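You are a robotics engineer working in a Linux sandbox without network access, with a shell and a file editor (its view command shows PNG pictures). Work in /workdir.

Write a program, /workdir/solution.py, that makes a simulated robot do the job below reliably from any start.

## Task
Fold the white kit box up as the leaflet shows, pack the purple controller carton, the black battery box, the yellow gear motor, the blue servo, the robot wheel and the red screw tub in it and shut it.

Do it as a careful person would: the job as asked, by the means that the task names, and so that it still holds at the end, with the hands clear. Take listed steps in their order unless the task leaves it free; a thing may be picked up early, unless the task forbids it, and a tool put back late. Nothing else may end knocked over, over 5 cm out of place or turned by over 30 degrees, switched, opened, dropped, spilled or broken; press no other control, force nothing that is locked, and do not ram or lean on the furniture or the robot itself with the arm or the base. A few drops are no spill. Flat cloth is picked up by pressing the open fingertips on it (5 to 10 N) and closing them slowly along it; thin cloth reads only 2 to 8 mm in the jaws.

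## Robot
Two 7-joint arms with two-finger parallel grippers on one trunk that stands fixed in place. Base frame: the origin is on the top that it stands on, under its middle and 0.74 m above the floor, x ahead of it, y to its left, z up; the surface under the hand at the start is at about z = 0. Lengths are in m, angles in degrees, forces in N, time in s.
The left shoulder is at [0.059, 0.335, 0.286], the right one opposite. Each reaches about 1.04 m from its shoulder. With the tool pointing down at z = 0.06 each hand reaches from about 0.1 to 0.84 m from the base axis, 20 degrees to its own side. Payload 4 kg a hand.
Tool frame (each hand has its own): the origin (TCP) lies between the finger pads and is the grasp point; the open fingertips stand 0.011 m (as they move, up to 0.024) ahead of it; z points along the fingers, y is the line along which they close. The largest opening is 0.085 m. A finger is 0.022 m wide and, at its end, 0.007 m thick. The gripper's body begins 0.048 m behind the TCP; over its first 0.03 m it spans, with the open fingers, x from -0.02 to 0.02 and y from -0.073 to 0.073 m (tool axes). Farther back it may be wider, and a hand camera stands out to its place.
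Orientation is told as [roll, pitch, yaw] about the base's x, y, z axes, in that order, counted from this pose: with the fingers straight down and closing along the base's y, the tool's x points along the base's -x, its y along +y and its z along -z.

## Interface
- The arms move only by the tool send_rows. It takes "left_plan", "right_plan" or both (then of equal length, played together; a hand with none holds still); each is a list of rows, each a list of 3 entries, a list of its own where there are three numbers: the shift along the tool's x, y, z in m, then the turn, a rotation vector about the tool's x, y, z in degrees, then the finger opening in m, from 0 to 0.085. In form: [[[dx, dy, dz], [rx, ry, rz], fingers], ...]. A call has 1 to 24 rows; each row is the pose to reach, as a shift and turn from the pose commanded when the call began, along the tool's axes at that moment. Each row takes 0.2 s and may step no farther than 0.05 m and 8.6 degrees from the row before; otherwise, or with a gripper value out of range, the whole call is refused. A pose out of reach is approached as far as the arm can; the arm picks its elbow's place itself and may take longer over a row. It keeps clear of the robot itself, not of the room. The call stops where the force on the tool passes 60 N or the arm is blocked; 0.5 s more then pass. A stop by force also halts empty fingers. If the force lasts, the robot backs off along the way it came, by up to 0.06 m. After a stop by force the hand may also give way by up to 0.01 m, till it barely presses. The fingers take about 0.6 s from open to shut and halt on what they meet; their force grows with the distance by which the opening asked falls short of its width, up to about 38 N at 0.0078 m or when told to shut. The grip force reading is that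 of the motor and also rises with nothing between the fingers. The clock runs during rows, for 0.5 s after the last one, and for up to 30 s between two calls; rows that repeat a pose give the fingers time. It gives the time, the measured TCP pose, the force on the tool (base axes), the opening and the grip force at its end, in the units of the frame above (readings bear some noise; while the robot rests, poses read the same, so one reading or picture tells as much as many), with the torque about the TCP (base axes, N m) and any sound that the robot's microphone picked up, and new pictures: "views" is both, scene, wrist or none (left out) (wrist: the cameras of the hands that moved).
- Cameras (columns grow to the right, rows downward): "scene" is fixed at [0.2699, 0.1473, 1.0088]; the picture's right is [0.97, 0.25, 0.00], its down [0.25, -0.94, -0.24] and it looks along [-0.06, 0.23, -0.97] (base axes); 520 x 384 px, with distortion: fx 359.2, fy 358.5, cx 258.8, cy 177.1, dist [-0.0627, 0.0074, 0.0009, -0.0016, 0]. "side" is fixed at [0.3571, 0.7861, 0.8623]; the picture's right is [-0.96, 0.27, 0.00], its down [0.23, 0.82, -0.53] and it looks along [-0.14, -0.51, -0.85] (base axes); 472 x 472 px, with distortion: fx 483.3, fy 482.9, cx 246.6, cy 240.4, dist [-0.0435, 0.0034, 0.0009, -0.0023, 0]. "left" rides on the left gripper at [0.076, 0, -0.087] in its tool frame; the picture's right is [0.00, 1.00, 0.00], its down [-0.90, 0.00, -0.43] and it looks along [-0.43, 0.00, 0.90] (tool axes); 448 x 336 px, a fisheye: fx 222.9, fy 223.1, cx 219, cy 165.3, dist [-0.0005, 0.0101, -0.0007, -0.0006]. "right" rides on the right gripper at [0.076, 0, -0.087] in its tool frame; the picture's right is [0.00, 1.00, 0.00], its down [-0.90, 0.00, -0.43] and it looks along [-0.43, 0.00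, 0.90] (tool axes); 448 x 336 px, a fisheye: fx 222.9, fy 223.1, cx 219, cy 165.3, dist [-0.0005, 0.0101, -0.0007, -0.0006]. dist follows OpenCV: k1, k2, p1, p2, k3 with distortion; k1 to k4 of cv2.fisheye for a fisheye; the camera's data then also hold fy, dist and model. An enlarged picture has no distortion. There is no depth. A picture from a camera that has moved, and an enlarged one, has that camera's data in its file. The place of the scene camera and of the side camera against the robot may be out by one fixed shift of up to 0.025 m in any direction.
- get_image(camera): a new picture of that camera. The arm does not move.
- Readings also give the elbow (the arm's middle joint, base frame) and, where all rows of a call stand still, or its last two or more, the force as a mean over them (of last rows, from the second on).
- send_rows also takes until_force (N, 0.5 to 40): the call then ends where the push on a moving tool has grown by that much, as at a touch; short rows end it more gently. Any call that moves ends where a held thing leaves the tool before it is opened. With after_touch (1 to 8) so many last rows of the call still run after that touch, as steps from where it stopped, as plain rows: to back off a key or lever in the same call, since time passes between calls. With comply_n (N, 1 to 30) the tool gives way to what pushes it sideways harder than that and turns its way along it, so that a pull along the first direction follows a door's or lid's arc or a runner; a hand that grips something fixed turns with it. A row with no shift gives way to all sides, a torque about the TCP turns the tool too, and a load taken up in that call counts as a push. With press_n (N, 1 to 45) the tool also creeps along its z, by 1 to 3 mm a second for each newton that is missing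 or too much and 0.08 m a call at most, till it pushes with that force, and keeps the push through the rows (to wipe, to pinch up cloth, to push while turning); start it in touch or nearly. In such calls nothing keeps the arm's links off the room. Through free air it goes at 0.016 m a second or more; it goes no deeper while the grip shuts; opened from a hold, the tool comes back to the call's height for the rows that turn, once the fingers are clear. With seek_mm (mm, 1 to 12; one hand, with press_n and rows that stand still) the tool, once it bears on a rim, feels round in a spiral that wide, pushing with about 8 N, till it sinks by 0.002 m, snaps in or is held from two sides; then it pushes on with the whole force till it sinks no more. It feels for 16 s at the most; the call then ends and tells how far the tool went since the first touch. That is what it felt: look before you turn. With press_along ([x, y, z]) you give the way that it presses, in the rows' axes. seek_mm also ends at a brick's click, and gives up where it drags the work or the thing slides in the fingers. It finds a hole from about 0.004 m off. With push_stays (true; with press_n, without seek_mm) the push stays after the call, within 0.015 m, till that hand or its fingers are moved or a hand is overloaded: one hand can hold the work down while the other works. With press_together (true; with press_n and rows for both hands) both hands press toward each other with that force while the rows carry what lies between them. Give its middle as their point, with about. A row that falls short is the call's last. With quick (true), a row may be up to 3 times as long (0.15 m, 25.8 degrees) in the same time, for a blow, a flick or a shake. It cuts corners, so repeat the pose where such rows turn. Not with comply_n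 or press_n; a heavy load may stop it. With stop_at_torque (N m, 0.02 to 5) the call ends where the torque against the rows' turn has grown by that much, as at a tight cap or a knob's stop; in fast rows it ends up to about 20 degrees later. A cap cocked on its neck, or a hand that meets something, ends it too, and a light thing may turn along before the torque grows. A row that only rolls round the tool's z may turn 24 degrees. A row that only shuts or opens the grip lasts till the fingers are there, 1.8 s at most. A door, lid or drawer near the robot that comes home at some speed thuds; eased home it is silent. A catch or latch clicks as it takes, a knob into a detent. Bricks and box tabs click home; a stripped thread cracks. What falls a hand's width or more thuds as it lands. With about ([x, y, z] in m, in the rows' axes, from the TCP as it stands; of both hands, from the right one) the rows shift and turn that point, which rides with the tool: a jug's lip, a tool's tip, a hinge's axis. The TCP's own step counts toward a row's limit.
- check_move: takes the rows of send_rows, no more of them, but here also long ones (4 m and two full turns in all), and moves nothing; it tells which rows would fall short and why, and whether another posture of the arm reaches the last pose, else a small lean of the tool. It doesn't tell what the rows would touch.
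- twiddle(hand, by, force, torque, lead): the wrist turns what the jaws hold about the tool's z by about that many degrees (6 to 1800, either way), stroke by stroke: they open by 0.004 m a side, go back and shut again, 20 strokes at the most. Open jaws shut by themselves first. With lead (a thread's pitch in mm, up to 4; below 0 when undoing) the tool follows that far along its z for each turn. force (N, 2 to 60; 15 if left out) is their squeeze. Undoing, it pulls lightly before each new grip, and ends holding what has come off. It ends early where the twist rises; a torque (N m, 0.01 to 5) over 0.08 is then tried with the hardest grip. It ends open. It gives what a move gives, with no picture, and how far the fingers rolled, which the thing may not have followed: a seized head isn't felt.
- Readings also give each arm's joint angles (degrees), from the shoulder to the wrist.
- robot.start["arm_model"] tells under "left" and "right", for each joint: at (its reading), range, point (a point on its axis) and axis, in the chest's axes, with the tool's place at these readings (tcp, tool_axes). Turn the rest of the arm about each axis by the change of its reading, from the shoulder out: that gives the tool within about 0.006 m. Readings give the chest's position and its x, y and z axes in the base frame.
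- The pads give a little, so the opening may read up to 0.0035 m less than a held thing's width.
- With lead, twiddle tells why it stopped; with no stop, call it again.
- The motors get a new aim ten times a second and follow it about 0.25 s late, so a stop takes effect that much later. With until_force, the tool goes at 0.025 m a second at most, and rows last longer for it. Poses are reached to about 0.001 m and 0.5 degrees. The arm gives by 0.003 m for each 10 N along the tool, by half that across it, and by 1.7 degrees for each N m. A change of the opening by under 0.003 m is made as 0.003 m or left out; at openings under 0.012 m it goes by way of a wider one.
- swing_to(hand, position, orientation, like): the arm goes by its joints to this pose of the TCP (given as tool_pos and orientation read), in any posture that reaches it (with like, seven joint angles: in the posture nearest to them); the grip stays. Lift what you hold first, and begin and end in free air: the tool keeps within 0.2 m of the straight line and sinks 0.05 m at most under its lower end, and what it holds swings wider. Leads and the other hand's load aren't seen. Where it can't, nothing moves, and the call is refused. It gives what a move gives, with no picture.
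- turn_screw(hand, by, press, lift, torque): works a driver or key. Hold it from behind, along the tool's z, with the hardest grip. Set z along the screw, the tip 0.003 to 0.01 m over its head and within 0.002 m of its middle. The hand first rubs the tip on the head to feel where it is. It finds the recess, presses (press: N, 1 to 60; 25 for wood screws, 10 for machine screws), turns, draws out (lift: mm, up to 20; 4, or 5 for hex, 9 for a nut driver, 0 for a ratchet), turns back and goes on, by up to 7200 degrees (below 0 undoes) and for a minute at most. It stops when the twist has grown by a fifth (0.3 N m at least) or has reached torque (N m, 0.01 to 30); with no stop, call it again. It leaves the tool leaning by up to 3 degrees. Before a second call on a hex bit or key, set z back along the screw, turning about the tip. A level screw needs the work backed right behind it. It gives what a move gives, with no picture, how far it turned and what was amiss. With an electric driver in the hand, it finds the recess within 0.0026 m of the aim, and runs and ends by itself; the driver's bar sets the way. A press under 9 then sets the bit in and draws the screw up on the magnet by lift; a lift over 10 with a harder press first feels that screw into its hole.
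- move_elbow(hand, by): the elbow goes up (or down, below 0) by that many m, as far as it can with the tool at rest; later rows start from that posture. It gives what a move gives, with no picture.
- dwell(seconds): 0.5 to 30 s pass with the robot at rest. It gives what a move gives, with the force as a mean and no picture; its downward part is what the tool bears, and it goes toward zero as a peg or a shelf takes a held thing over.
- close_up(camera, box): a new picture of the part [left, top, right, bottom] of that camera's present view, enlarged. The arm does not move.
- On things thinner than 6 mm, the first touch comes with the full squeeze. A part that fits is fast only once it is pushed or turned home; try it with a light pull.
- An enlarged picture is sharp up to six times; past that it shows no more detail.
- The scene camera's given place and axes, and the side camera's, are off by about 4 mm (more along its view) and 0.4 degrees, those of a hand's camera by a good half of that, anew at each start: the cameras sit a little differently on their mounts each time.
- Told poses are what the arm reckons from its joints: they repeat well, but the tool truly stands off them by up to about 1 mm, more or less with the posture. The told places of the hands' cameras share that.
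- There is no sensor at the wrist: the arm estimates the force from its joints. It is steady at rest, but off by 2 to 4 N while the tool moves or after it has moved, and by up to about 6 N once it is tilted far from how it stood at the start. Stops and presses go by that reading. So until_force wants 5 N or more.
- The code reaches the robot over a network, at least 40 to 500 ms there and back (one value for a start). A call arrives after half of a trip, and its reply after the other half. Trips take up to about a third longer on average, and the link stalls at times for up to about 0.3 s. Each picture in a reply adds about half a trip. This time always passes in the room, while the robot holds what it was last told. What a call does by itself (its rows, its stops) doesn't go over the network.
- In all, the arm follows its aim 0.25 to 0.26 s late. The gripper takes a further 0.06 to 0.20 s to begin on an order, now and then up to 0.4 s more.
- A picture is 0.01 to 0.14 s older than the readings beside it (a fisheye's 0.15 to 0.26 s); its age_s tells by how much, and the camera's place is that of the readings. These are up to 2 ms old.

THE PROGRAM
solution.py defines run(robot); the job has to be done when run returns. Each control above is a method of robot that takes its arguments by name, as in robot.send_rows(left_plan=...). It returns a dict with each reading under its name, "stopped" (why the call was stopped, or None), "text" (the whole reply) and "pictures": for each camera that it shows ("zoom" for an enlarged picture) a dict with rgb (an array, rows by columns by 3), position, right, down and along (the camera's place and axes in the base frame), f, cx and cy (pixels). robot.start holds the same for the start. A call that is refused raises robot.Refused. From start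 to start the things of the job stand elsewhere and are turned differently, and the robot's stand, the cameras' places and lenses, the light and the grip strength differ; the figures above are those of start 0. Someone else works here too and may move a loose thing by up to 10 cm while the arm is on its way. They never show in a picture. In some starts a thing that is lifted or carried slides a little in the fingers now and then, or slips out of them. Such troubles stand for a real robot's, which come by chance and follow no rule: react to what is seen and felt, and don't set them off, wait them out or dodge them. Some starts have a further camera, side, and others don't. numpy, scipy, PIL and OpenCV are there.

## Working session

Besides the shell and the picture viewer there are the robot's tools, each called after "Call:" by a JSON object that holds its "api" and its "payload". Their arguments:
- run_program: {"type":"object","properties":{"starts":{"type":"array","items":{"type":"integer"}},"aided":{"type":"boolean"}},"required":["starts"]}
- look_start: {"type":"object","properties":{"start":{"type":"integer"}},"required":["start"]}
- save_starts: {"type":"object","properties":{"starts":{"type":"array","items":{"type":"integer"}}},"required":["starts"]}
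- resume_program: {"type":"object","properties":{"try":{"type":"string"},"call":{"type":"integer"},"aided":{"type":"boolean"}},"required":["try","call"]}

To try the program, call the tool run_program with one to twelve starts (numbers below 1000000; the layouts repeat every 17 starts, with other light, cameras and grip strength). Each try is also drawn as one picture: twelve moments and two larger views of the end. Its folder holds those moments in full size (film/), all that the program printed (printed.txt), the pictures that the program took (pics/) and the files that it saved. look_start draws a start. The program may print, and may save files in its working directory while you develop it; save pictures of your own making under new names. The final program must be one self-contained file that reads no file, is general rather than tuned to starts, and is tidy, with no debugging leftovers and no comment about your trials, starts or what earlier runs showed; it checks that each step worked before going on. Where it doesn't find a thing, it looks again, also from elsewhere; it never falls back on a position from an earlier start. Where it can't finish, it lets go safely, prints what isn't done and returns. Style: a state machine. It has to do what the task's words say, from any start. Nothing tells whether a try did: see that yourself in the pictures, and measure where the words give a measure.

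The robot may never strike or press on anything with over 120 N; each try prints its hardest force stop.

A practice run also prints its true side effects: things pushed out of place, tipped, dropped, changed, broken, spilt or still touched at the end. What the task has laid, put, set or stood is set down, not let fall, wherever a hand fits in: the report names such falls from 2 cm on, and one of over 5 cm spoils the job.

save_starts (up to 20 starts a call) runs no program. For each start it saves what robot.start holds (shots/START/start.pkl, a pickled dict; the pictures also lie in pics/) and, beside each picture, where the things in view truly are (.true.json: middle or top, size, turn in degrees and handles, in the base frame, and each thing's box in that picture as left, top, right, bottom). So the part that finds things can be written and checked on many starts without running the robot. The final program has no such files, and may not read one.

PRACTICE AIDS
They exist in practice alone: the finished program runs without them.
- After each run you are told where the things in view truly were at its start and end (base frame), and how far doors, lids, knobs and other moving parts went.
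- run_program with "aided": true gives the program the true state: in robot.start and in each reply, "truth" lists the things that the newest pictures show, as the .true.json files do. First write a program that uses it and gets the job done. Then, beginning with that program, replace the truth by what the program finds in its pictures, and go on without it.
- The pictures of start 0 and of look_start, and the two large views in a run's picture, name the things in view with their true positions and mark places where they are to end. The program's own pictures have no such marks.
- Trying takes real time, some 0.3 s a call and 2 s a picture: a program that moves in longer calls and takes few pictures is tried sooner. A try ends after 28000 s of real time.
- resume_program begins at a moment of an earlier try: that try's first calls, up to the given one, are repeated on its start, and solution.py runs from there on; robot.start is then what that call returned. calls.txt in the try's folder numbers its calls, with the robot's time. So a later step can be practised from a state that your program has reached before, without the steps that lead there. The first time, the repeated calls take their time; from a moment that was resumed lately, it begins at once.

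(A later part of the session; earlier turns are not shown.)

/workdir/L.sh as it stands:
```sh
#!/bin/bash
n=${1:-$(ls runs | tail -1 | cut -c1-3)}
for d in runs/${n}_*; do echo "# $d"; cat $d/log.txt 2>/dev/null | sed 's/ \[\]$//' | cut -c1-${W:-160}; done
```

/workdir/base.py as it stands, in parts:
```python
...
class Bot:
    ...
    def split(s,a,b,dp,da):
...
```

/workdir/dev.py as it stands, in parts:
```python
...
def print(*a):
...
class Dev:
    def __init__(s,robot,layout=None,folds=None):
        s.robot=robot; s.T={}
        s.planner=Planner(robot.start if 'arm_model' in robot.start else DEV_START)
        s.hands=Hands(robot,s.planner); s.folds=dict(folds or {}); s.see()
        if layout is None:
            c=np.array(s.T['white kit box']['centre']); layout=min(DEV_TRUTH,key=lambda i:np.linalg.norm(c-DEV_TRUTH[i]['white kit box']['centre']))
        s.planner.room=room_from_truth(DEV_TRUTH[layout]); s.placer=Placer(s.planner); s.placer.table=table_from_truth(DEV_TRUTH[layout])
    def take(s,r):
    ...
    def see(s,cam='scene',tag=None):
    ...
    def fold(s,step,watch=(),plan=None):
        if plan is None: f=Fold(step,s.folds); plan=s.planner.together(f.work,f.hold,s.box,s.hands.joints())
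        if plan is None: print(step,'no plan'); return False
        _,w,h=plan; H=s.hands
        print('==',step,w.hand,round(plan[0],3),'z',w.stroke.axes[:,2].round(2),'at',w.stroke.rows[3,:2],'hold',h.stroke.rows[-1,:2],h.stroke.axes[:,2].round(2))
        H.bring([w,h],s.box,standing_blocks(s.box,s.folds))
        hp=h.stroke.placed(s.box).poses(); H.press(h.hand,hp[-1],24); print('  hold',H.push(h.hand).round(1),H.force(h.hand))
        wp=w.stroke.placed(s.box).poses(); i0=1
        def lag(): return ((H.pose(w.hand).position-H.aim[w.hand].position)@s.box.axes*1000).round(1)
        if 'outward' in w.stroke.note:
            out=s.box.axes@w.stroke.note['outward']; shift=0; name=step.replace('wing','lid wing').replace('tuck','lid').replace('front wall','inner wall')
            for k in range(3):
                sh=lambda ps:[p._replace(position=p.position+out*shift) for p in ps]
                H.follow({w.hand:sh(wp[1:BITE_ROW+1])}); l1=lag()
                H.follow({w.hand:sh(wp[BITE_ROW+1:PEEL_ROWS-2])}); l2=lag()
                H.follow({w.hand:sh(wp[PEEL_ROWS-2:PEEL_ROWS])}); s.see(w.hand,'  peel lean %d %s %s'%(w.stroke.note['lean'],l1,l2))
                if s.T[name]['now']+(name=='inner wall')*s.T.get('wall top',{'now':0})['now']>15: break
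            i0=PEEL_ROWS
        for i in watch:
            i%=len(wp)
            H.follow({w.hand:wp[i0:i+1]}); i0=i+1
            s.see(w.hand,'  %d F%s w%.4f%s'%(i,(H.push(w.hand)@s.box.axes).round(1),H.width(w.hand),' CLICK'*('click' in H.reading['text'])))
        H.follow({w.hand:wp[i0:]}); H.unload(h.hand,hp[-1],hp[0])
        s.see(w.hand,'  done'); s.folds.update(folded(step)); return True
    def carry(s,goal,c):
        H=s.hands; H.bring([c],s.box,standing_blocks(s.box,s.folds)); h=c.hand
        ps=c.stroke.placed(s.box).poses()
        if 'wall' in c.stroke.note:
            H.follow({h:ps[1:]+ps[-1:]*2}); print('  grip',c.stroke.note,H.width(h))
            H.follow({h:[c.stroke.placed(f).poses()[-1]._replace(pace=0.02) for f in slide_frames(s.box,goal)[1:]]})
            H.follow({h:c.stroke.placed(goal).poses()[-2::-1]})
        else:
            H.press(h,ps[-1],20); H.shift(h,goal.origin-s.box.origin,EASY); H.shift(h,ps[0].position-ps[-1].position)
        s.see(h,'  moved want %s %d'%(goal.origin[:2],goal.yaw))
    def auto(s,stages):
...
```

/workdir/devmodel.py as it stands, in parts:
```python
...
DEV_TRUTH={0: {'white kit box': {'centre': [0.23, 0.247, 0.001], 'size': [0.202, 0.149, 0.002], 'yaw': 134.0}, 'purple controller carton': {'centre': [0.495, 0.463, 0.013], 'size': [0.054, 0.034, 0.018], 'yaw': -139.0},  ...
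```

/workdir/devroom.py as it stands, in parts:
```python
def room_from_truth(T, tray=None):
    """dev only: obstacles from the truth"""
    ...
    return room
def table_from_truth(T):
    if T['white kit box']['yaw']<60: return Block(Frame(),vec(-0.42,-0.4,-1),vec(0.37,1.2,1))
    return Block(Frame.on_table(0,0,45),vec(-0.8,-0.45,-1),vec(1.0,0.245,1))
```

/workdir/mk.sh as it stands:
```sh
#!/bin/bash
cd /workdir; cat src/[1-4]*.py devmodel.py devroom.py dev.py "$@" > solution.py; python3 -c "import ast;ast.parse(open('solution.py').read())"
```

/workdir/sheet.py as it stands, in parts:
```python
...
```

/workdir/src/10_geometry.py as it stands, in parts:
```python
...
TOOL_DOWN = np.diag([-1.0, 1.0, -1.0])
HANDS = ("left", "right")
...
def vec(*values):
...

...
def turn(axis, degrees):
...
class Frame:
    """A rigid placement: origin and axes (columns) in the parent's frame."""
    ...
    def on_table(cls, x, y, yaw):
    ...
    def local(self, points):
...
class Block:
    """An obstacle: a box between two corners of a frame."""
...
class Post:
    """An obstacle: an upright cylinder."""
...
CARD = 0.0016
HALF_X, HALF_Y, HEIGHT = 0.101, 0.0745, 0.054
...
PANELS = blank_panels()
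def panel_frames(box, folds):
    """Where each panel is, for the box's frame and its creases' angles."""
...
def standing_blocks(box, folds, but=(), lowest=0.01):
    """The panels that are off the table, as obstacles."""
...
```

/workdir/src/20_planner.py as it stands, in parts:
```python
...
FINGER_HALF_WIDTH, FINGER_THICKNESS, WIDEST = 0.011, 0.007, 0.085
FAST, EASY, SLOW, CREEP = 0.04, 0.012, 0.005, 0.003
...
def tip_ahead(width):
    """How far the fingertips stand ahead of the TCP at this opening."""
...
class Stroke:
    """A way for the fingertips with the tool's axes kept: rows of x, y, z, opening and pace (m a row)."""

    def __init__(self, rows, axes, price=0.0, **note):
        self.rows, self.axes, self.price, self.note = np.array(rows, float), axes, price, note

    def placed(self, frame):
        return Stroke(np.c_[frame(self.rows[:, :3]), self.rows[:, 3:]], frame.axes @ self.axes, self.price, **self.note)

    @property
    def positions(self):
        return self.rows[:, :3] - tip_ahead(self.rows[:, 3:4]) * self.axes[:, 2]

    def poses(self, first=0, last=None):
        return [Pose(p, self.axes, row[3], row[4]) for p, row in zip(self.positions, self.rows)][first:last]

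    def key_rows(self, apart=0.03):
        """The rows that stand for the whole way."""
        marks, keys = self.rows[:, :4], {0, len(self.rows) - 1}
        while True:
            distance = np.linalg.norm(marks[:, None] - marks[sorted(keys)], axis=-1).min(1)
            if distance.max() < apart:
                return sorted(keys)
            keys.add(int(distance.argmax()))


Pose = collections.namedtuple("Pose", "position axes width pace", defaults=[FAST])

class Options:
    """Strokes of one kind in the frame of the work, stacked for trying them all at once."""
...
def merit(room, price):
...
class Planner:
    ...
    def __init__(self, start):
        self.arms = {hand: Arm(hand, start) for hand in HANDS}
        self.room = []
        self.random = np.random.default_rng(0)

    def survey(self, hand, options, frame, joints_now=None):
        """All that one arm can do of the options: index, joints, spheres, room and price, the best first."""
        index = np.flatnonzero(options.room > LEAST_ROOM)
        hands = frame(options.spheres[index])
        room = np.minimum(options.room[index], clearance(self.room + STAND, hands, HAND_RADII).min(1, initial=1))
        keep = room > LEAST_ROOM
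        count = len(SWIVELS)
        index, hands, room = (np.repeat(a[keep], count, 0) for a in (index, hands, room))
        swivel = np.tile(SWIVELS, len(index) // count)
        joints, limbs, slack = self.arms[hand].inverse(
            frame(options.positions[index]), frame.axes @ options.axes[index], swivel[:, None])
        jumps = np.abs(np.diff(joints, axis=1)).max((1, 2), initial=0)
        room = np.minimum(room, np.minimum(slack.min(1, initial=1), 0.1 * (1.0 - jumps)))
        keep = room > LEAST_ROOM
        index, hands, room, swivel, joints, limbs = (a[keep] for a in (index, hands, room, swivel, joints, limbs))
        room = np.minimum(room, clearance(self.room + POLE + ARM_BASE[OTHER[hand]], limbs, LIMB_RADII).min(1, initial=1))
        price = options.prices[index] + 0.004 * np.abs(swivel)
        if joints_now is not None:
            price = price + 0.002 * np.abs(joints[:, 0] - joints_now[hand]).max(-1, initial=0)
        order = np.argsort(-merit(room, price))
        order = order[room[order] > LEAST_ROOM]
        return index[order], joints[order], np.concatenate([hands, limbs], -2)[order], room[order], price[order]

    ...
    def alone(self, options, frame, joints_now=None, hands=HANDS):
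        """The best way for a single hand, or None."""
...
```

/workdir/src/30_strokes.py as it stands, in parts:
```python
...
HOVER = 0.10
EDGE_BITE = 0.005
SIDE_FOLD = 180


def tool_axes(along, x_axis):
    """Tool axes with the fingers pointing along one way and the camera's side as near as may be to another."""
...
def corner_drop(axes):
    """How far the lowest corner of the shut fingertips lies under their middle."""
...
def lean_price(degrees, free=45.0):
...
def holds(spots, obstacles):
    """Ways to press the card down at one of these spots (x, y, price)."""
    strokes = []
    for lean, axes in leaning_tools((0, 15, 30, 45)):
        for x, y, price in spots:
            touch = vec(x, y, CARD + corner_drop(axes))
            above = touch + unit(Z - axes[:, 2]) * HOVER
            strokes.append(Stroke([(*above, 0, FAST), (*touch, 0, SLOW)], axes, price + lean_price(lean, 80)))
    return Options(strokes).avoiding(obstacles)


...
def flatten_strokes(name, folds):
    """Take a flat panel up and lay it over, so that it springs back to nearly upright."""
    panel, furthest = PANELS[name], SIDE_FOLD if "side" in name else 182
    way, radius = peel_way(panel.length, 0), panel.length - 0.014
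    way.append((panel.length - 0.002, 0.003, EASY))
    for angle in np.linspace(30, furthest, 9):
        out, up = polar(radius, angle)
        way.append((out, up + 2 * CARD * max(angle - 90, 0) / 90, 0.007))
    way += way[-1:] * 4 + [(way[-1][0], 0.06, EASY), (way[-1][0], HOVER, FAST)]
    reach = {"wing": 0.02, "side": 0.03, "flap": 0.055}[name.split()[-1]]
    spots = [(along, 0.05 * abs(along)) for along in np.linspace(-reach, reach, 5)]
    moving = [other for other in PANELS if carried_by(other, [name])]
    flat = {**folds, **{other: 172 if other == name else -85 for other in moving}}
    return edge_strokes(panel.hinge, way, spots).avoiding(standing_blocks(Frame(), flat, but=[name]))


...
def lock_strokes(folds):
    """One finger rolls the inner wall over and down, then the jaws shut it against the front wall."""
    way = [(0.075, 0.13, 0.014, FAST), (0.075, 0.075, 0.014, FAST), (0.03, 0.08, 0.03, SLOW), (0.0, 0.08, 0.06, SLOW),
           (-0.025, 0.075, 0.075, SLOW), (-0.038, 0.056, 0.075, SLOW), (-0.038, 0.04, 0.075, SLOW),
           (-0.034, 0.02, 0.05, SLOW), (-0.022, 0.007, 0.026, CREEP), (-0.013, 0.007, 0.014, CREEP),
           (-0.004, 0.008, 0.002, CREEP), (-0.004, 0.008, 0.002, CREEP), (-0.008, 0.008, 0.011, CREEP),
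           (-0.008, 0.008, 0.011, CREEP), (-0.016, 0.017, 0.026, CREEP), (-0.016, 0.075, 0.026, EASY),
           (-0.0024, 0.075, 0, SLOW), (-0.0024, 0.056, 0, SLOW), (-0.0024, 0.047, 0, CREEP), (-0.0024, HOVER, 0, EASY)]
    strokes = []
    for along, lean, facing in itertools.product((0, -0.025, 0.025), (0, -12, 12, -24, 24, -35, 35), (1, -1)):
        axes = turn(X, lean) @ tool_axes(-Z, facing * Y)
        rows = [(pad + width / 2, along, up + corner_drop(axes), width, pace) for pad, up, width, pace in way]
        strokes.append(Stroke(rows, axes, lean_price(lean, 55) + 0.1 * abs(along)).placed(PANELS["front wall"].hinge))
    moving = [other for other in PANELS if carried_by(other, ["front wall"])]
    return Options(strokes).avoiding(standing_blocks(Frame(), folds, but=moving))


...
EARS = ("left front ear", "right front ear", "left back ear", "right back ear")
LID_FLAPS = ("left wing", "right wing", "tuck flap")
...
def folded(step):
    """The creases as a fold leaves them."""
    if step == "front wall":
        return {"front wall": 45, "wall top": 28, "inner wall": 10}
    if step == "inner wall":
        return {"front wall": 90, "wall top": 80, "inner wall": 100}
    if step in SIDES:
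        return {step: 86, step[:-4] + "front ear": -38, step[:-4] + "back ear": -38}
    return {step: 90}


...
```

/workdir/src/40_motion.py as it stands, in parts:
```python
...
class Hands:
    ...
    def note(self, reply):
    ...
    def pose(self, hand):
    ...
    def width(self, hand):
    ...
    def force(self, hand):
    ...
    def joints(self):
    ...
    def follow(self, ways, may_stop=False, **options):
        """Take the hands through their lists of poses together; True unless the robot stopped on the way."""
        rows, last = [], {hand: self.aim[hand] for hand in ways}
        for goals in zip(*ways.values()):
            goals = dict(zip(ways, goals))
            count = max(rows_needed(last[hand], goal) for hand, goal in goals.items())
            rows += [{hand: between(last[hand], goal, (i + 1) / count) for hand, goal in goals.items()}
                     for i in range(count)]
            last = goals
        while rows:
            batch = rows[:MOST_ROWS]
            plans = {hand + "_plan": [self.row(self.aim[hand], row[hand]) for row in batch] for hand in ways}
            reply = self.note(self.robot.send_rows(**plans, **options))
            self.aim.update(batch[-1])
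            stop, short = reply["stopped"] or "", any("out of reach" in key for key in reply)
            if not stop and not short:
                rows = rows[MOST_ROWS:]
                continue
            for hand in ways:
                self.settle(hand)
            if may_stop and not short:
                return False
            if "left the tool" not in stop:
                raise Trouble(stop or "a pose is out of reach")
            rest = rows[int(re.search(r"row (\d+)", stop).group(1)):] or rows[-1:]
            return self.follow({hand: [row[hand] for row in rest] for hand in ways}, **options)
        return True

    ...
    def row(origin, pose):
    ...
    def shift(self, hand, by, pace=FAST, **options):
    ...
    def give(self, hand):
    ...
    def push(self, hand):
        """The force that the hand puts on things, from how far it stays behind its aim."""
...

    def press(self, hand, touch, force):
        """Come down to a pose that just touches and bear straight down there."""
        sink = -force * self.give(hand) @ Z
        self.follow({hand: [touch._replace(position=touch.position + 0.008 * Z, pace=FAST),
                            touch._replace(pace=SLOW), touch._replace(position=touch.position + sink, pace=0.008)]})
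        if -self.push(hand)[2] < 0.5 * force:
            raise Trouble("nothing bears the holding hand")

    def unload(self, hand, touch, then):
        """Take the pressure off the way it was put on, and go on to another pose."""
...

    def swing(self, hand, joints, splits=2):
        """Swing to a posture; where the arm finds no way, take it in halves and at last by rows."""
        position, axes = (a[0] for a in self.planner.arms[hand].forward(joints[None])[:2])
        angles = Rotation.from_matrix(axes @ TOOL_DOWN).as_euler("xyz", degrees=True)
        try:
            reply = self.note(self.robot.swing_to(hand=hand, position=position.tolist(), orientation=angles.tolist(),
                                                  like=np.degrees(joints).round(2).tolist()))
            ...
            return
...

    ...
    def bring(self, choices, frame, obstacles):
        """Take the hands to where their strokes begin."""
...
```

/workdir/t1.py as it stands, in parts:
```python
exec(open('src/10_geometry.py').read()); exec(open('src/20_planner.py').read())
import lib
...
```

Call:
{"api": "resume_program", "payload": {"try": "runs/029_start2", "call": 106, "aided": true}}

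```text
start 2: the program ran to its end; ended at 236 s after 12 calls; force stops 0; side effects: none; picture: runs/030_start2/film.png
truly, at the start (base frame, m): white kit box middle [0.327, 0.381, 0.001], turned 117.0 degrees; purple controller carton middle [0.62, 0.603, 0.013], turned -132.0 degrees; white kit box inside top [0.326, 0.381, 0.002], turned 117.0 degrees; black battery box middle [0.561, 0.539, 0.013], turned -135.0 degrees; yellow gear motor middle [0.564, 0.655, 0.014], turned -131.0 degrees; blue servo middle [0.506, 0.589, 0.012], turned -134.0 degrees; robot wheel middle [0.508, 0.706, 0.013], turned -130.0 degrees; red screw tub middle [0.449, 0.642, 0.014], turned -133.0 degrees; goods tray middle [0.535, 0.623, 0.005], turned -133.0 degrees; box leaflet middle [0.534, 0.149, 0.133], turned -132.0 degrees; white kit box right front ear middle [0.359, 0.541, 0.001], turned to -0.0 degrees (shut 90.0, open 0.0); white kit box inner wall middle [0.468, 0.454, 0.001], turned to -0.0 degrees (shut 90.0, open 0.0); white kit box wall top middle [0.443, 0.441, 0.001], turned to -0.0 degrees (shut 90.0, open 0.0); white kit box front wall middle [0.417, 0.428, 0.001], turned to -0.0 degrees (shut 90.0, open 0.0); white kit box left back ear middle [0.297, 0.222, 0.001], turned to 0.0 degrees (shut 90.0, open 0.0); white kit box left lid wing middle [0.202, 0.183, 0.001], turned to 0.0 degrees (shut 90.0, open 0.0)
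truly, at the end (base frame, m): white kit box middle [0.33, 0.378, 0.001], turned 115.0 degrees; purple controller carton middle [0.62, 0.603, 0.013], turned -132.0 degrees; white kit box inside top [0.329, 0.377, 0.002], turned 115.0 degrees; black battery box middle [0.561, 0.539, 0.013], turned -135.0 degrees; yellow gear motor middle [0.564, 0.655, 0.014], turned -131.0 degrees; blue servo middle [0.506, 0.589, 0.012], turned -134.0 degrees; robot wheel middle [0.508, 0.706, 0.013], turned -130.0 degrees; red screw tub middle [0.449, 0.642, 0.014], turned -133.0 degrees; white kit box back wall middle [0.239, 0.335, 0.001], turned to 0.0 degrees (shut 90.0, open 0.0); white kit box right back ear middle [0.231, 0.415, 0.03], turned to 86.4 degrees (shut 90.0, open 0.0); white kit box left back ear middle [0.295, 0.277, 0.031], turned to 85.8 degrees (shut 90.0, open 0.0); white kit box right side middle [0.286, 0.472, 0.027], turned to 84.0 degrees (shut 90.0, open 0.0); white kit box left side middle [0.374, 0.283, 0.027], turned to 82.9 degrees (shut 90.0, open 0.0); white kit box lid middle [0.15, 0.294, 0.001], turned to -0.0 degrees (shut 90.0, open 0.0); white kit box right front ear middle [0.366, 0.477, 0.03], turned to 86.3 degrees (shut 90.0, open 0.0); white kit box inner wall middle [0.405, 0.413, 0.055], turned to 61.4 degrees (shut 90.0, open 0.0)
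truly, parts that move: white kit box right front ear turns from 90 (shut) to 0 (open) degrees: -0 at the start, -0 to 94.7 on the way, 86.3 at the end; white kit box inner wall turns from 90 (shut) to 0 (open) degrees: -0 at the start, -0 to 106.5 on the way, 61.4 at the end; white kit box wall top turns from 90 (shut) to 0 (open) degrees: -0 at the start, -0 to 94.8 on the way, 61.5 at the end; white kit box front wall turns from 90 (shut) to 0 (open) degrees: -0 at the start, -0 to 90.9 on the way, 87.7 at the end; white kit box left back ear turns from 90 (shut) to 0 (open) degrees: 0 at the start, 0 to 85.8 on the way, 85.8 at the end; white kit box left lid wing turns from 90 (shut) to 0 (open) degrees: 0 at the start, 0 to 0 on the way, 0 at the end; white kit box right back ear turns from 90 (shut) to 0 (open) degrees: 86.5 at the start, 86.4 to 86.5 on the way, 86.4 at the end; white kit box left front ear turns from 90 (shut) to 0 (open) degrees: 87 at the start, 87 to 96 on the way, 89.6 at the end
```

```bash
cd /workdir && W=150 ./L.sh; ls runs/030*/pics/ | grep png | tr '\n' ' '; SC=0.8 python3 sheet.py - 'pics/*zoom.png' 2
```

```text
# runs/030_start2
[[-0.7071 -0.7071  0.    ]
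 [-0.6124  0.6124 -0.5   ]
 [ 0.3536 -0.3536 -0.866 ]]
x t 234.5 [0.33  0.378] 115 0 rbe=86 lbe=86 rs=89 iw=104 ls=89 wt=73 fw=90
-67 is not a number from 0 to 336
137_left.png 138_scene.png 141_right.png 142_right.png 143_scene.png 144_zoom.png 145_right.png 146_zoom.png 147_scene.png 148_zoom.png runs/030_start2 3
```

View /workdir/v/a.png

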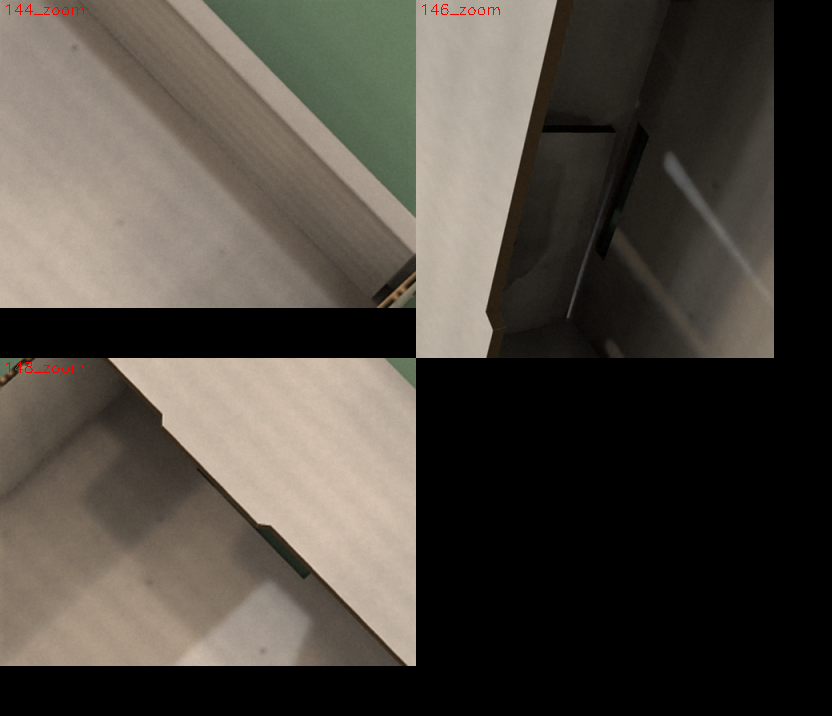

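```bash
cd /workdir && cat > e10.py <<'E'
def run(robot):
    d=Dev(robot,2); H=d.hands; h='left'; p=H.pose(h); d.see('left','start'); hinge=d.box@PANELS['front wall'].hinge
    H.aim[h]=p._replace(width=0.014); H.aim['right']=H.aim['right']._replace(width=0)
    def go(pad,up,w,n=1,pace=CREEP,al=0,see=True,F=0):
        tip=hinge(vec(pad+w/2,al,up))-F*H.give(h)@Z; r=H.follow({h:[Pose(tip-p.axes[:,2]*tip_ahead(w),p.axes,w,pace)]*n})
        t=H.reading['text']
        if see: d.see(h,'%s F%s w%.4f z%.4f'%((pad,up,w,F),(H.push(h)@hinge.axes).round(1),H.width(h),H.pose(h).position[2]-tip_ahead(w)))
        if 'click' in t or 'sound' in t or 'hear' in t: print(t)
    go(-0.0045,0.009,0.004,3)
    for F in (15,30,45): go(-0.0045,0.008,0.004,2,F=F)
    go(-0.0045,0.008,0.004,2,F=5)
    go(-0.016,0.008,0.026,3)
    go(-0.016,0.08,0.026,1,EASY)
    H.note(robot.dwell(seconds=6)); d.see(h,'later')
E
./mk.sh e10.py
```

```text
(no output)
```

Call:
{"api": "resume_program", "payload": {"try": "runs/029_start2", "call": 98, "aided": true}}

```text
start 2: the program ran to its end; ended at 245 s after 18 calls; force stops 0; side effects: kit box is still touched; picture: runs/031_start2/film.png
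truly, at the start (base frame, m): white kit box middle [0.327, 0.381, 0.001], turned 117.0 degrees; purple controller carton middle [0.62, 0.603, 0.013], turned -132.0 degrees; white kit box inside top [0.326, 0.381, 0.002], turned 117.0 degrees; black battery box middle [0.561, 0.539, 0.013], turned -135.0 degrees; yellow gear motor middle [0.564, 0.655, 0.014], turned -131.0 degrees; blue servo middle [0.506, 0.589, 0.012], turned -134.0 degrees; robot wheel middle [0.508, 0.706, 0.013], turned -130.0 degrees; red screw tub middle [0.449, 0.642, 0.014], turned -133.0 degrees; goods tray middle [0.535, 0.623, 0.005], turned -133.0 degrees; box leaflet middle [0.534, 0.149, 0.133], turned -132.0 degrees; white kit box right front ear middle [0.359, 0.541, 0.001], turned to -0.0 degrees (shut 90.0, open 0.0); white kit box inner wall middle [0.468, 0.454, 0.001], turned to -0.0 degrees (shut 90.0, open 0.0); white kit box wall top middle [0.443, 0.441, 0.001], turned to -0.0 degrees (shut 90.0, open 0.0); white kit box front wall middle [0.417, 0.428, 0.001], turned to -0.0 degrees (shut 90.0, open 0.0); white kit box left back ear middle [0.297, 0.222, 0.001], turned to 0.0 degrees (shut 90.0, open 0.0); white kit box left lid wing middle [0.202, 0.183, 0.001], turned to 0.0 degrees (shut 90.0, open 0.0)
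truly, at the end (base frame, m): white kit box middle [0.332, 0.381, 0.001], turned 115.0 degrees; purple controller carton middle [0.62, 0.603, 0.013], turned -132.0 degrees; white kit box inside top [0.331, 0.381, 0.002], turned 115.0 degrees; black battery box middle [0.561, 0.539, 0.013], turned -135.0 degrees; yellow gear motor middle [0.564, 0.655, 0.014], turned -131.0 degrees; blue servo middle [0.506, 0.589, 0.012], turned -134.0 degrees; robot wheel middle [0.508, 0.706, 0.013], turned -130.0 degrees; red screw tub middle [0.449, 0.642, 0.014], turned -133.0 degrees; white kit box wall top middle [0.398, 0.412, 0.054], turned to 84.8 degrees (shut 90.0, open 0.0); white kit box back wall middle [0.24, 0.339, 0.001], turned to 0.3 degrees (shut 90.0, open 0.0); white kit box right back ear middle [0.234, 0.417, 0.028], turned to 86.5 degrees (shut 90.0, open 0.0); white kit box inner wall middle [0.395, 0.411, 0.028], turned to 94.4 degrees (shut 90.0, open 0.0); white kit box front wall middle [0.4, 0.413, 0.028], turned to 89.5 degrees (shut 90.0, open 0.0); white kit box left back ear middle [0.295, 0.284, 0.028], turned to 85.8 degrees (shut 90.0, open 0.0); white kit box right side middle [0.289, 0.473, 0.028], turned to 89.0 degrees (shut 90.0, open 0.0); white kit box left front ear middle [0.428, 0.346, 0.028], turned to 89.6 degrees (shut 90.0, open 0.0)
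truly, parts that move: white kit box right front ear turns from 90 (shut) to 0 (open) degrees: -0 at the start, -0 to 94.7 on the way, 89.6 at the end; white kit box inner wall turns from 90 (shut) to 0 (open) degrees: -0 at the start, -0 to 105.3 on the way, 94.4 at the end; white kit box wall top turns from 90 (shut) to 0 (open) degrees: -0 at the start, -0 to 94.8 on the way, 84.8 at the end; white kit box front wall turns from 90 (shut) to 0 (open) degrees: -0 at the start, -0 to 90.9 on the way, 89.5 at the end; white kit box left back ear turns from 90 (shut) to 0 (open) degrees: 0 at the start, 0 to 85.8 on the way, 85.8 at the end; white kit box left lid wing turns from 90 (shut) to 0 (open) degrees: 0 at the start, 0 to 0 on the way, 0 at the end; white kit box right back ear turns from 90 (shut) to 0 (open) degrees: 86.5 at the start, 86.5 to 86.5 on the way, 86.5 at the end; white kit box left front ear turns from 90 (shut) to 0 (open) degrees: 87 at the start, 87 to 96 on the way, 89.6 at the end
```

```bash
cd /workdir && W=170 ./L.sh | grep -v "^left_\|^right_\|^chest"
```

```text
# runs/031_start2
start t 222.6 [0.332 0.381] 115 0 iw=84 fw=89 wt=85 rbe=86 rfe=90 lfe=90 lbe=86
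(-0.0045, 0.009, 0.004, 0) F[-0.7 -2.2  2.1] w0.0064 z0.0081 t 226.2 [0.332 0.381] 115 0 iw=105 fw=90 wt=75 rbe=86 rfe=90 lfe=90 lbe=86
(-0.0045, 0.008, 0.004, 15) F[-1.6 -1.1 -9.4] w0.0064 z0.0058 t 227.7 [0.332 0.381] 115 0 iw=97 fw=90 wt=84 rbe=86 rfe=90 lfe=90 lbe=86
(-0.0045, 0.008, 0.004, 30) F[ -3.9   0.2 -13.1] w0.0064 z0.0014 t 229.2 [0.332 0.381] 115 0 fw=90 iw=94 wt=87 rbe=86 rfe=90 lfe=90 lbe=86
(-0.0045, 0.008, 0.004, 45) F[ -3.9   0.2 -27.3] w0.0064 z0.0011 t 230.7 [0.332 0.381] 115 0 fw=90 iw=94 wt=87 rbe=86 rfe=90 lfe=90 lbe=86
(-0.0045, 0.008, 0.004, 5) F[-0.5 -0.2 -0.4] w0.0069 z0.0061 t 233.8 [0.332 0.381] 115 2 fw=90 iw=94 wt=86 bw=2 rbe=86 rfe=90 lfe=90 lbe=86
(-0.016, 0.008, 0.026, 0) F[-1.3  1.  -0.3] w0.0260 z0.0084 t 236.6 [0.332 0.381] 115 0 iw=94 fw=90 wt=85 rbe=86 lfe=90 rfe=90 lbe=86
(-0.016, 0.08, 0.026, 0) F[ 0.8  0.2 -2.3] w0.0260 z0.0809 t 238.6 [0.332 0.381] 115 0 wt=85 rbe=86 iw=94 fw=90 lbe=86 rs=89 lfe=90
later t 245.2 [0.332 0.381] 115 0 wt=85 rbe=86 iw=94 fw=90 lbe=86 rs=89 lfe=90
```

```bash
cd /workdir
python3 - <<'E'
s=open('src/20_planner.py').read()
s=s.replace('''rows of x, y, z, opening and pace (m a row)."""

    def __init__(self, rows, axes, price=0.0, **note):
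        self.rows, self.axes, self.price, self.note = np.array(rows, float), axes, price, note
''','''rows of x, y, z, opening, pace (m a row) and,
    where it bears down, the force."""

    def __init__(self, rows, axes, price=0.0, **note):
        self.rows = np.array([(*row, 0.0)[:6] for row in rows], float)
        self.axes, self.price, self.note = axes, price, note
''')
s=s.replace("return [Pose(p, self.axes, row[3], row[4]) for p, row","return [Pose(p, self.axes, *row[3:]) for p, row")
s=s.replace('Pose = collections.namedtuple("Pose", "position axes width pace", defaults=[FAST])','Pose = collections.namedtuple("Pose", "position axes width pace load", defaults=[FAST, 0.0])')
s=s.replace('''    def survey(self, hand''','''    def without(self, *names):
        """The same planner, blind to things that are to be touched."""
        other = copy.copy(self)
        other.things = {name: thing for name, thing in self.things.items() if name not in names}
        return other

    @property
    def room(self):
        return list(self.things.values())

    def survey(self, hand''',1)
s=s.replace("        self.room = []\n","        self.things = {}\n")
open('src/20_planner.py','w').write(s)

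s=open('src/40_motion.py').read()
s=s.replace('''            goals = dict(zip(ways, goals))
''','''            goals = {hand: self.loaded(hand, goal) for hand, goal in zip(ways, goals)}
''')
i=s.index('    def press('); j=s.index('    def swing(')
s=s[:i]+'''    def loaded(self, hand, pose):
        """The aim at which the hand bears straight down at a pose with its load."""
        return pose._replace(position=pose.position - pose.load * self.give(hand) @ Z, load=0.0) if pose.load else pose

'''+s[j:]
open('src/40_motion.py','w').write(s)

s=open('src/30_strokes.py').read()
s=s.replace('''            strokes.append(Stroke([(*above, 0, FAST), (*touch, 0, SLOW)], axes, price + lean_price(lean, 80)))''','''            rows = [(*above, 0, FAST), (*(touch + 0.008 * Z), 0, FAST), (*touch, 0, SLOW), (*touch, 0, 0.008, HOLDING_FORCE)]
            strokes.append(Stroke(rows, axes, price + lean_price(lean, 80)))''')
s=s.replace("SIDE_FOLD = 180\n","HOLDING_FORCE = 24\nFURTHEST = {\"side\": 182, \"wing\": 182, \"flap\": 132}\n")
s=s.replace('panel, furthest = PANELS[name], SIDE_FOLD if "side" in name else 182','panel, furthest = PANELS[name], FURTHEST[name.split()[-1]]')
i=s.index('           (-0.034, 0.02, 0.05, SLOW)'); j=s.index('    strokes = []\n    for along, lean, facing')
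s=s[:i]+'''           (-0.034, 0.02, 0.05, SLOW), (-0.022, 0.008, 0.026, SLOW), (-0.013, 0.008, 0.014, CREEP),
           *[(-0.0045, 0.009, 0.004, CREEP)] * 3, *[(-0.0045, 0.003, 0.004, SLOW, 18)] * 2, (-0.0045, 0.002, 0.004, SLOW),
           *[(-0.0125, 0.004, 0.02, SLOW)] * 2, (-0.0125, HOVER, 0.02, 0.02)]
'''+s[j:]
s=s.replace("width, pace) for pad, up, width, pace in way]\n        strokes.append(Stroke(rows, axes, lean_price(lean, 55)","width, *rest) for pad, up, width, *rest in way]\n        strokes.append(Stroke(rows, axes, lean_price(lean, 55)")
s=s.replace('''    """One finger rolls the inner wall over and down, then the jaws shut it against the front wall."""''','''    """One finger rolls the inner wall over, the jaws shut it against the front wall and draw its tabs down."""''')
s=s.replace("    return {step: 90}\n","    return {step: 66 if step == \"tuck flap\" else 88}\n")
s+='''
def on_lid(back_wall, lid, along, above=0.0):
    """The place (y, z) of a point on the lid's outer face, so far from its crease."""
    frame = panel_frames(Frame(), {"back wall": back_wall, "lid": lid})["lid"]
    return frame(PANELS["lid"].crease + vec(0, along, -CARD / 2 - above))[1:]


def shut_strokes():
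    """The rear finger's pad raises the lid and lays it over; the front finger bends the tuck flap in."""
    end = PANELS["lid"].length
    way = [(0.305, HOVER, WIDEST, FAST), (0.305, 0.012, WIDEST, 0.02), (0.272, 0.012, WIDEST, 0.008)]
    for back_wall, lid in ((5, 3), (12, 7), (22, 12), (34, 18), (46, 24), (58, 32)):
        y, z = on_lid(back_wall, lid, end)
        way.append((y - 0.001, z - 0.016 * min(1, back_wall / 22), WIDEST, 0.008))
    way += [(*on_lid(back_wall, lid, along), WIDEST, 0.008)
            for back_wall, lid, along in ((74, 36, 0.118), (86, 40, 0.112), (90, 48, 0.104), (90, 58, 0.098), (88, 67, 0.094))]
    y, z = way[-1][:2]
    way += [(y, z, 0.047, SLOW)] * 2 + [(y - 0.001, z - 0.022, 0.047, CREEP), (y - 0.001, z - 0.022, 0.075, SLOW),
                                       (y, HEIGHT + 0.002, 0.075, CREEP), (y, HOVER + 0.02, 0.075, EASY)]
    strokes = []
    for along, lean, facing in itertools.product((0, -0.035, 0.035), (0, -12, 12, -24, 24, -35, 35), (1, -1)):
        axes = turn(Y, lean) @ tool_axes(-Z, facing * X)
        rows = [(along, y - width / 2, z + corner_drop(axes), width, pace) for y, z, width, pace in way]
        strokes.append(Stroke(rows, axes, lean_price(lean) + 0.05 * abs(along)))
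    return Options(strokes)


# ---------------------------------------------------------------- the things to pack

Kind = collections.namedtuple("Kind", "length width height round slot")
KINDS = {
    "purple controller carton": Kind(0.054, 0.034, 0.018, False, (0.046, -0.027)),
    "black battery box": Kind(0.052, 0.028, 0.017, False, (0.0015, 0.034)),
    "yellow gear motor": Kind(0.052, 0.022, 0.020, False, (0.004, -0.027)),
    "blue servo": Kind(0.042, 0.034, 0.016, False, (0.047, 0.034)),
    "robot wheel": Kind(0.042, 0.042, 0.018, True, (-0.042, -0.027)),
    "red screw tub": Kind(0.037, 0.037, 0.019, True, (-0.045, 0.034)),
}
GRIP_LEANS = (0, -15, 15, -30, 30)


def item_strokes(kind, lean, turns, rows):
    """Ways down to a thing that lies along x: rows of height, opening less its width, and pace."""
    strokes = []
    for yaw in turns:
        axes = turn(Z, yaw) @ turn(Y, lean) @ TOOL_DOWN
        tip = axes[:, 2] * (1, 1, 0) * 0.007 + Z * (0.003 + corner_drop(axes))
        strokes.append(Stroke([(*(tip + Z * up), kind.width + slack, pace) for up, slack, pace in rows], axes,
                              lean_price(lean), lean=lean))
    return Options(strokes)


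def pick_strokes(kind, lean):
    rows = [(HOVER, 0.026, FAST), (0.03, 0.026, FAST), (0, 0.026, EASY), *[(0, -0.006, SLOW)] * 3, (HOVER, -0.006, 0.02)]
    return item_strokes(kind, lean, range(0, 360, 30 if kind.round else 180), rows)


def place_strokes(kind, lean):
    rows = [(HOVER, -0.006, FAST), (0.012, -0.006, 0.02), (0, -0.006, CREEP), *[(0, 0.008, SLOW)] * 2, (HOVER, 0.008, 0.02)]
    return item_strokes(kind, lean, (0, 180), rows)
'''
open('src/30_strokes.py','w').write(s)

s=open('devroom.py').read()
i=s.index('def table_from')
s='''def room_from_truth(T):
    """dev only: obstacles from the truth"""
    room={}
    t=T.get('box leaflet',{'centre':[-0.2,0.27],'yaw':100}); f=Frame.on_table(*t['centre'][:2],t['yaw'])
    sheet=f@Frame((0,-0.0965,0),turn(X,63))
    room['leaflet']=Block(sheet,vec(-0.21,0,-0.1),vec(0.21,0.297,0.002))
    box=T['white kit box']; odd=box['yaw']<60
    table=Frame.on_table(0,0,-90 if odd else 45)
    its=[T[n]['centre'] for n in T if n.split()[0] in('purple','black','yellow','blue','robot','red') and 'size' in T[n]]
    ys=[T[n]['yaw'] for n in ('purple controller carton','black battery box','yellow gear motor') if n in T]
    c=np.mean(its,0); tr=Frame.on_table(c[0],c[1],np.mean(ys))
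    room['tray']=Block(tr,vec(-0.095,-0.125,0),vec(0.095,0.125,0.024))
    s=table.local(c)[0]
    cl=table(vec(s,-0.2,0)) if not odd else vec(-0.13,-0.15,0)
    room['cloth']=Post(cl[0],cl[1],0.1,0,0.07)
    room['wall']=Block(table,vec(-2,-1.5,-1),vec(2,-0.45 if not odd else -0.42,2))
    return room
'''+s[i:]
open('devroom.py','w').write(s)
s=open('dev.py').read()
s=s.replace("s.planner.room=room_from_truth(DEV_TRUTH[layout]);","s.planner.things=room_from_truth(DEV_TRUTH[layout]); s.T0=DEV_TRUTH[layout];")
s=s.replace("H.press(h.hand,hp[-1],24); print('  hold',H.push(h.hand).round(1),H.force(h.hand))","H.follow({h.hand:hp[1:]})")
s=s.replace("H.unload(h.hand,hp[-1],hp[0])","H.follow({h.hand:hp[-2::-1]})")
s=s.replace("H.press(h,ps[-1],20); H.shift(h,goal.origin-s.box.origin,EASY); H.shift(h,ps[0].position-ps[-1].position)","H.follow({h:ps[1:]}); H.shift(h,goal.origin-s.box.origin,EASY); H.shift(h,ps[0].position-ps[-1].position+0.02*Z)")
s+='''    def pack(s,name):
        H=s.hands; kind=KINDS[name]; t=s.T.get(name) or s.T0[name]; item=Frame((*t['centre'][:2],0.004),turn(Z,t['yaw']))
        slot=s.box@Frame((*kind.slot,CARD),turn(Z,90)); pl=s.planner.without('tray'); best=None
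        for lean in GRIP_LEANS:
            for hand in HANDS:
                a=pl.alone(pick_strokes(kind,lean),item,H.joints(),(hand,))
                b=a and pl.alone(place_strokes(kind,lean),slot,{hand:a.joints[-1]},(hand,))
                if b:
                    m=merit(min(a.room,b.room),a.price+b.price)
                    if best is None or m>best[0]: best=(m,a,b)
        if not best: print(name,'no plan'); return
        m,a,b=best; h=a.hand; ob=standing_blocks(s.box,s.folds)
        H.bring([a],item,ob); f0=H.force(h); H.follow({h:a.stroke.placed(item).poses(1)}); w=H.width(h); g=H.reading[h+'_gripper_force']
        H.bring([b],slot,ob); H.follow({h:b.stroke.placed(slot).poses(1)})
        s.see(h); t=s.T.get(name); print(name,h,round(m,3),a.stroke.note,w,g,'t',H.reading['time'],t and s.box.local(t['centre']).round(3))
    def shut(s,watch,opts=None):
        H=s.hands; c=s.planner.alone(opts or shut_strokes(),s.box,H.joints())
        if not c: print('no shut plan'); return
        h=c.hand; print('shut',h,c.room,c.stroke.axes[:,2].round(2),c.stroke.rows[0,0])
        H.bring([c],s.box,standing_blocks(s.box,s.folds)); ps=c.stroke.placed(s.box).poses(); i0=1
        for i in watch:
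            H.follow({h:ps[i0:i+1]}); i0=i+1; s.see('scene','  %d F%s'%(i,(H.push(h)@s.box.axes).round(1)))
        if ps[i0:]: H.follow({h:ps[i0:]})
        s.see('scene','  done'); return h
'''
open('dev.py','w').write(s)
E
cat > e17.py <<'E'
def run(robot):
    d=Dev(robot,2,{'left side':89,'right side':89,**{e:87 for e in EARS},**folded('inner wall')}); H=d.hands
    H.aim['right']=H.aim['right']._replace(width=0); H.shift('right',vec(0,0,0.1))
    d.auto([LID_FLAPS])
    for n in KINDS: d.pack(n)
E
./mk.sh e17.py; tail -2 runs/031_start2/calls.txt
```

```text
115 245.2 s dwell
116 245.3 s get_image
```

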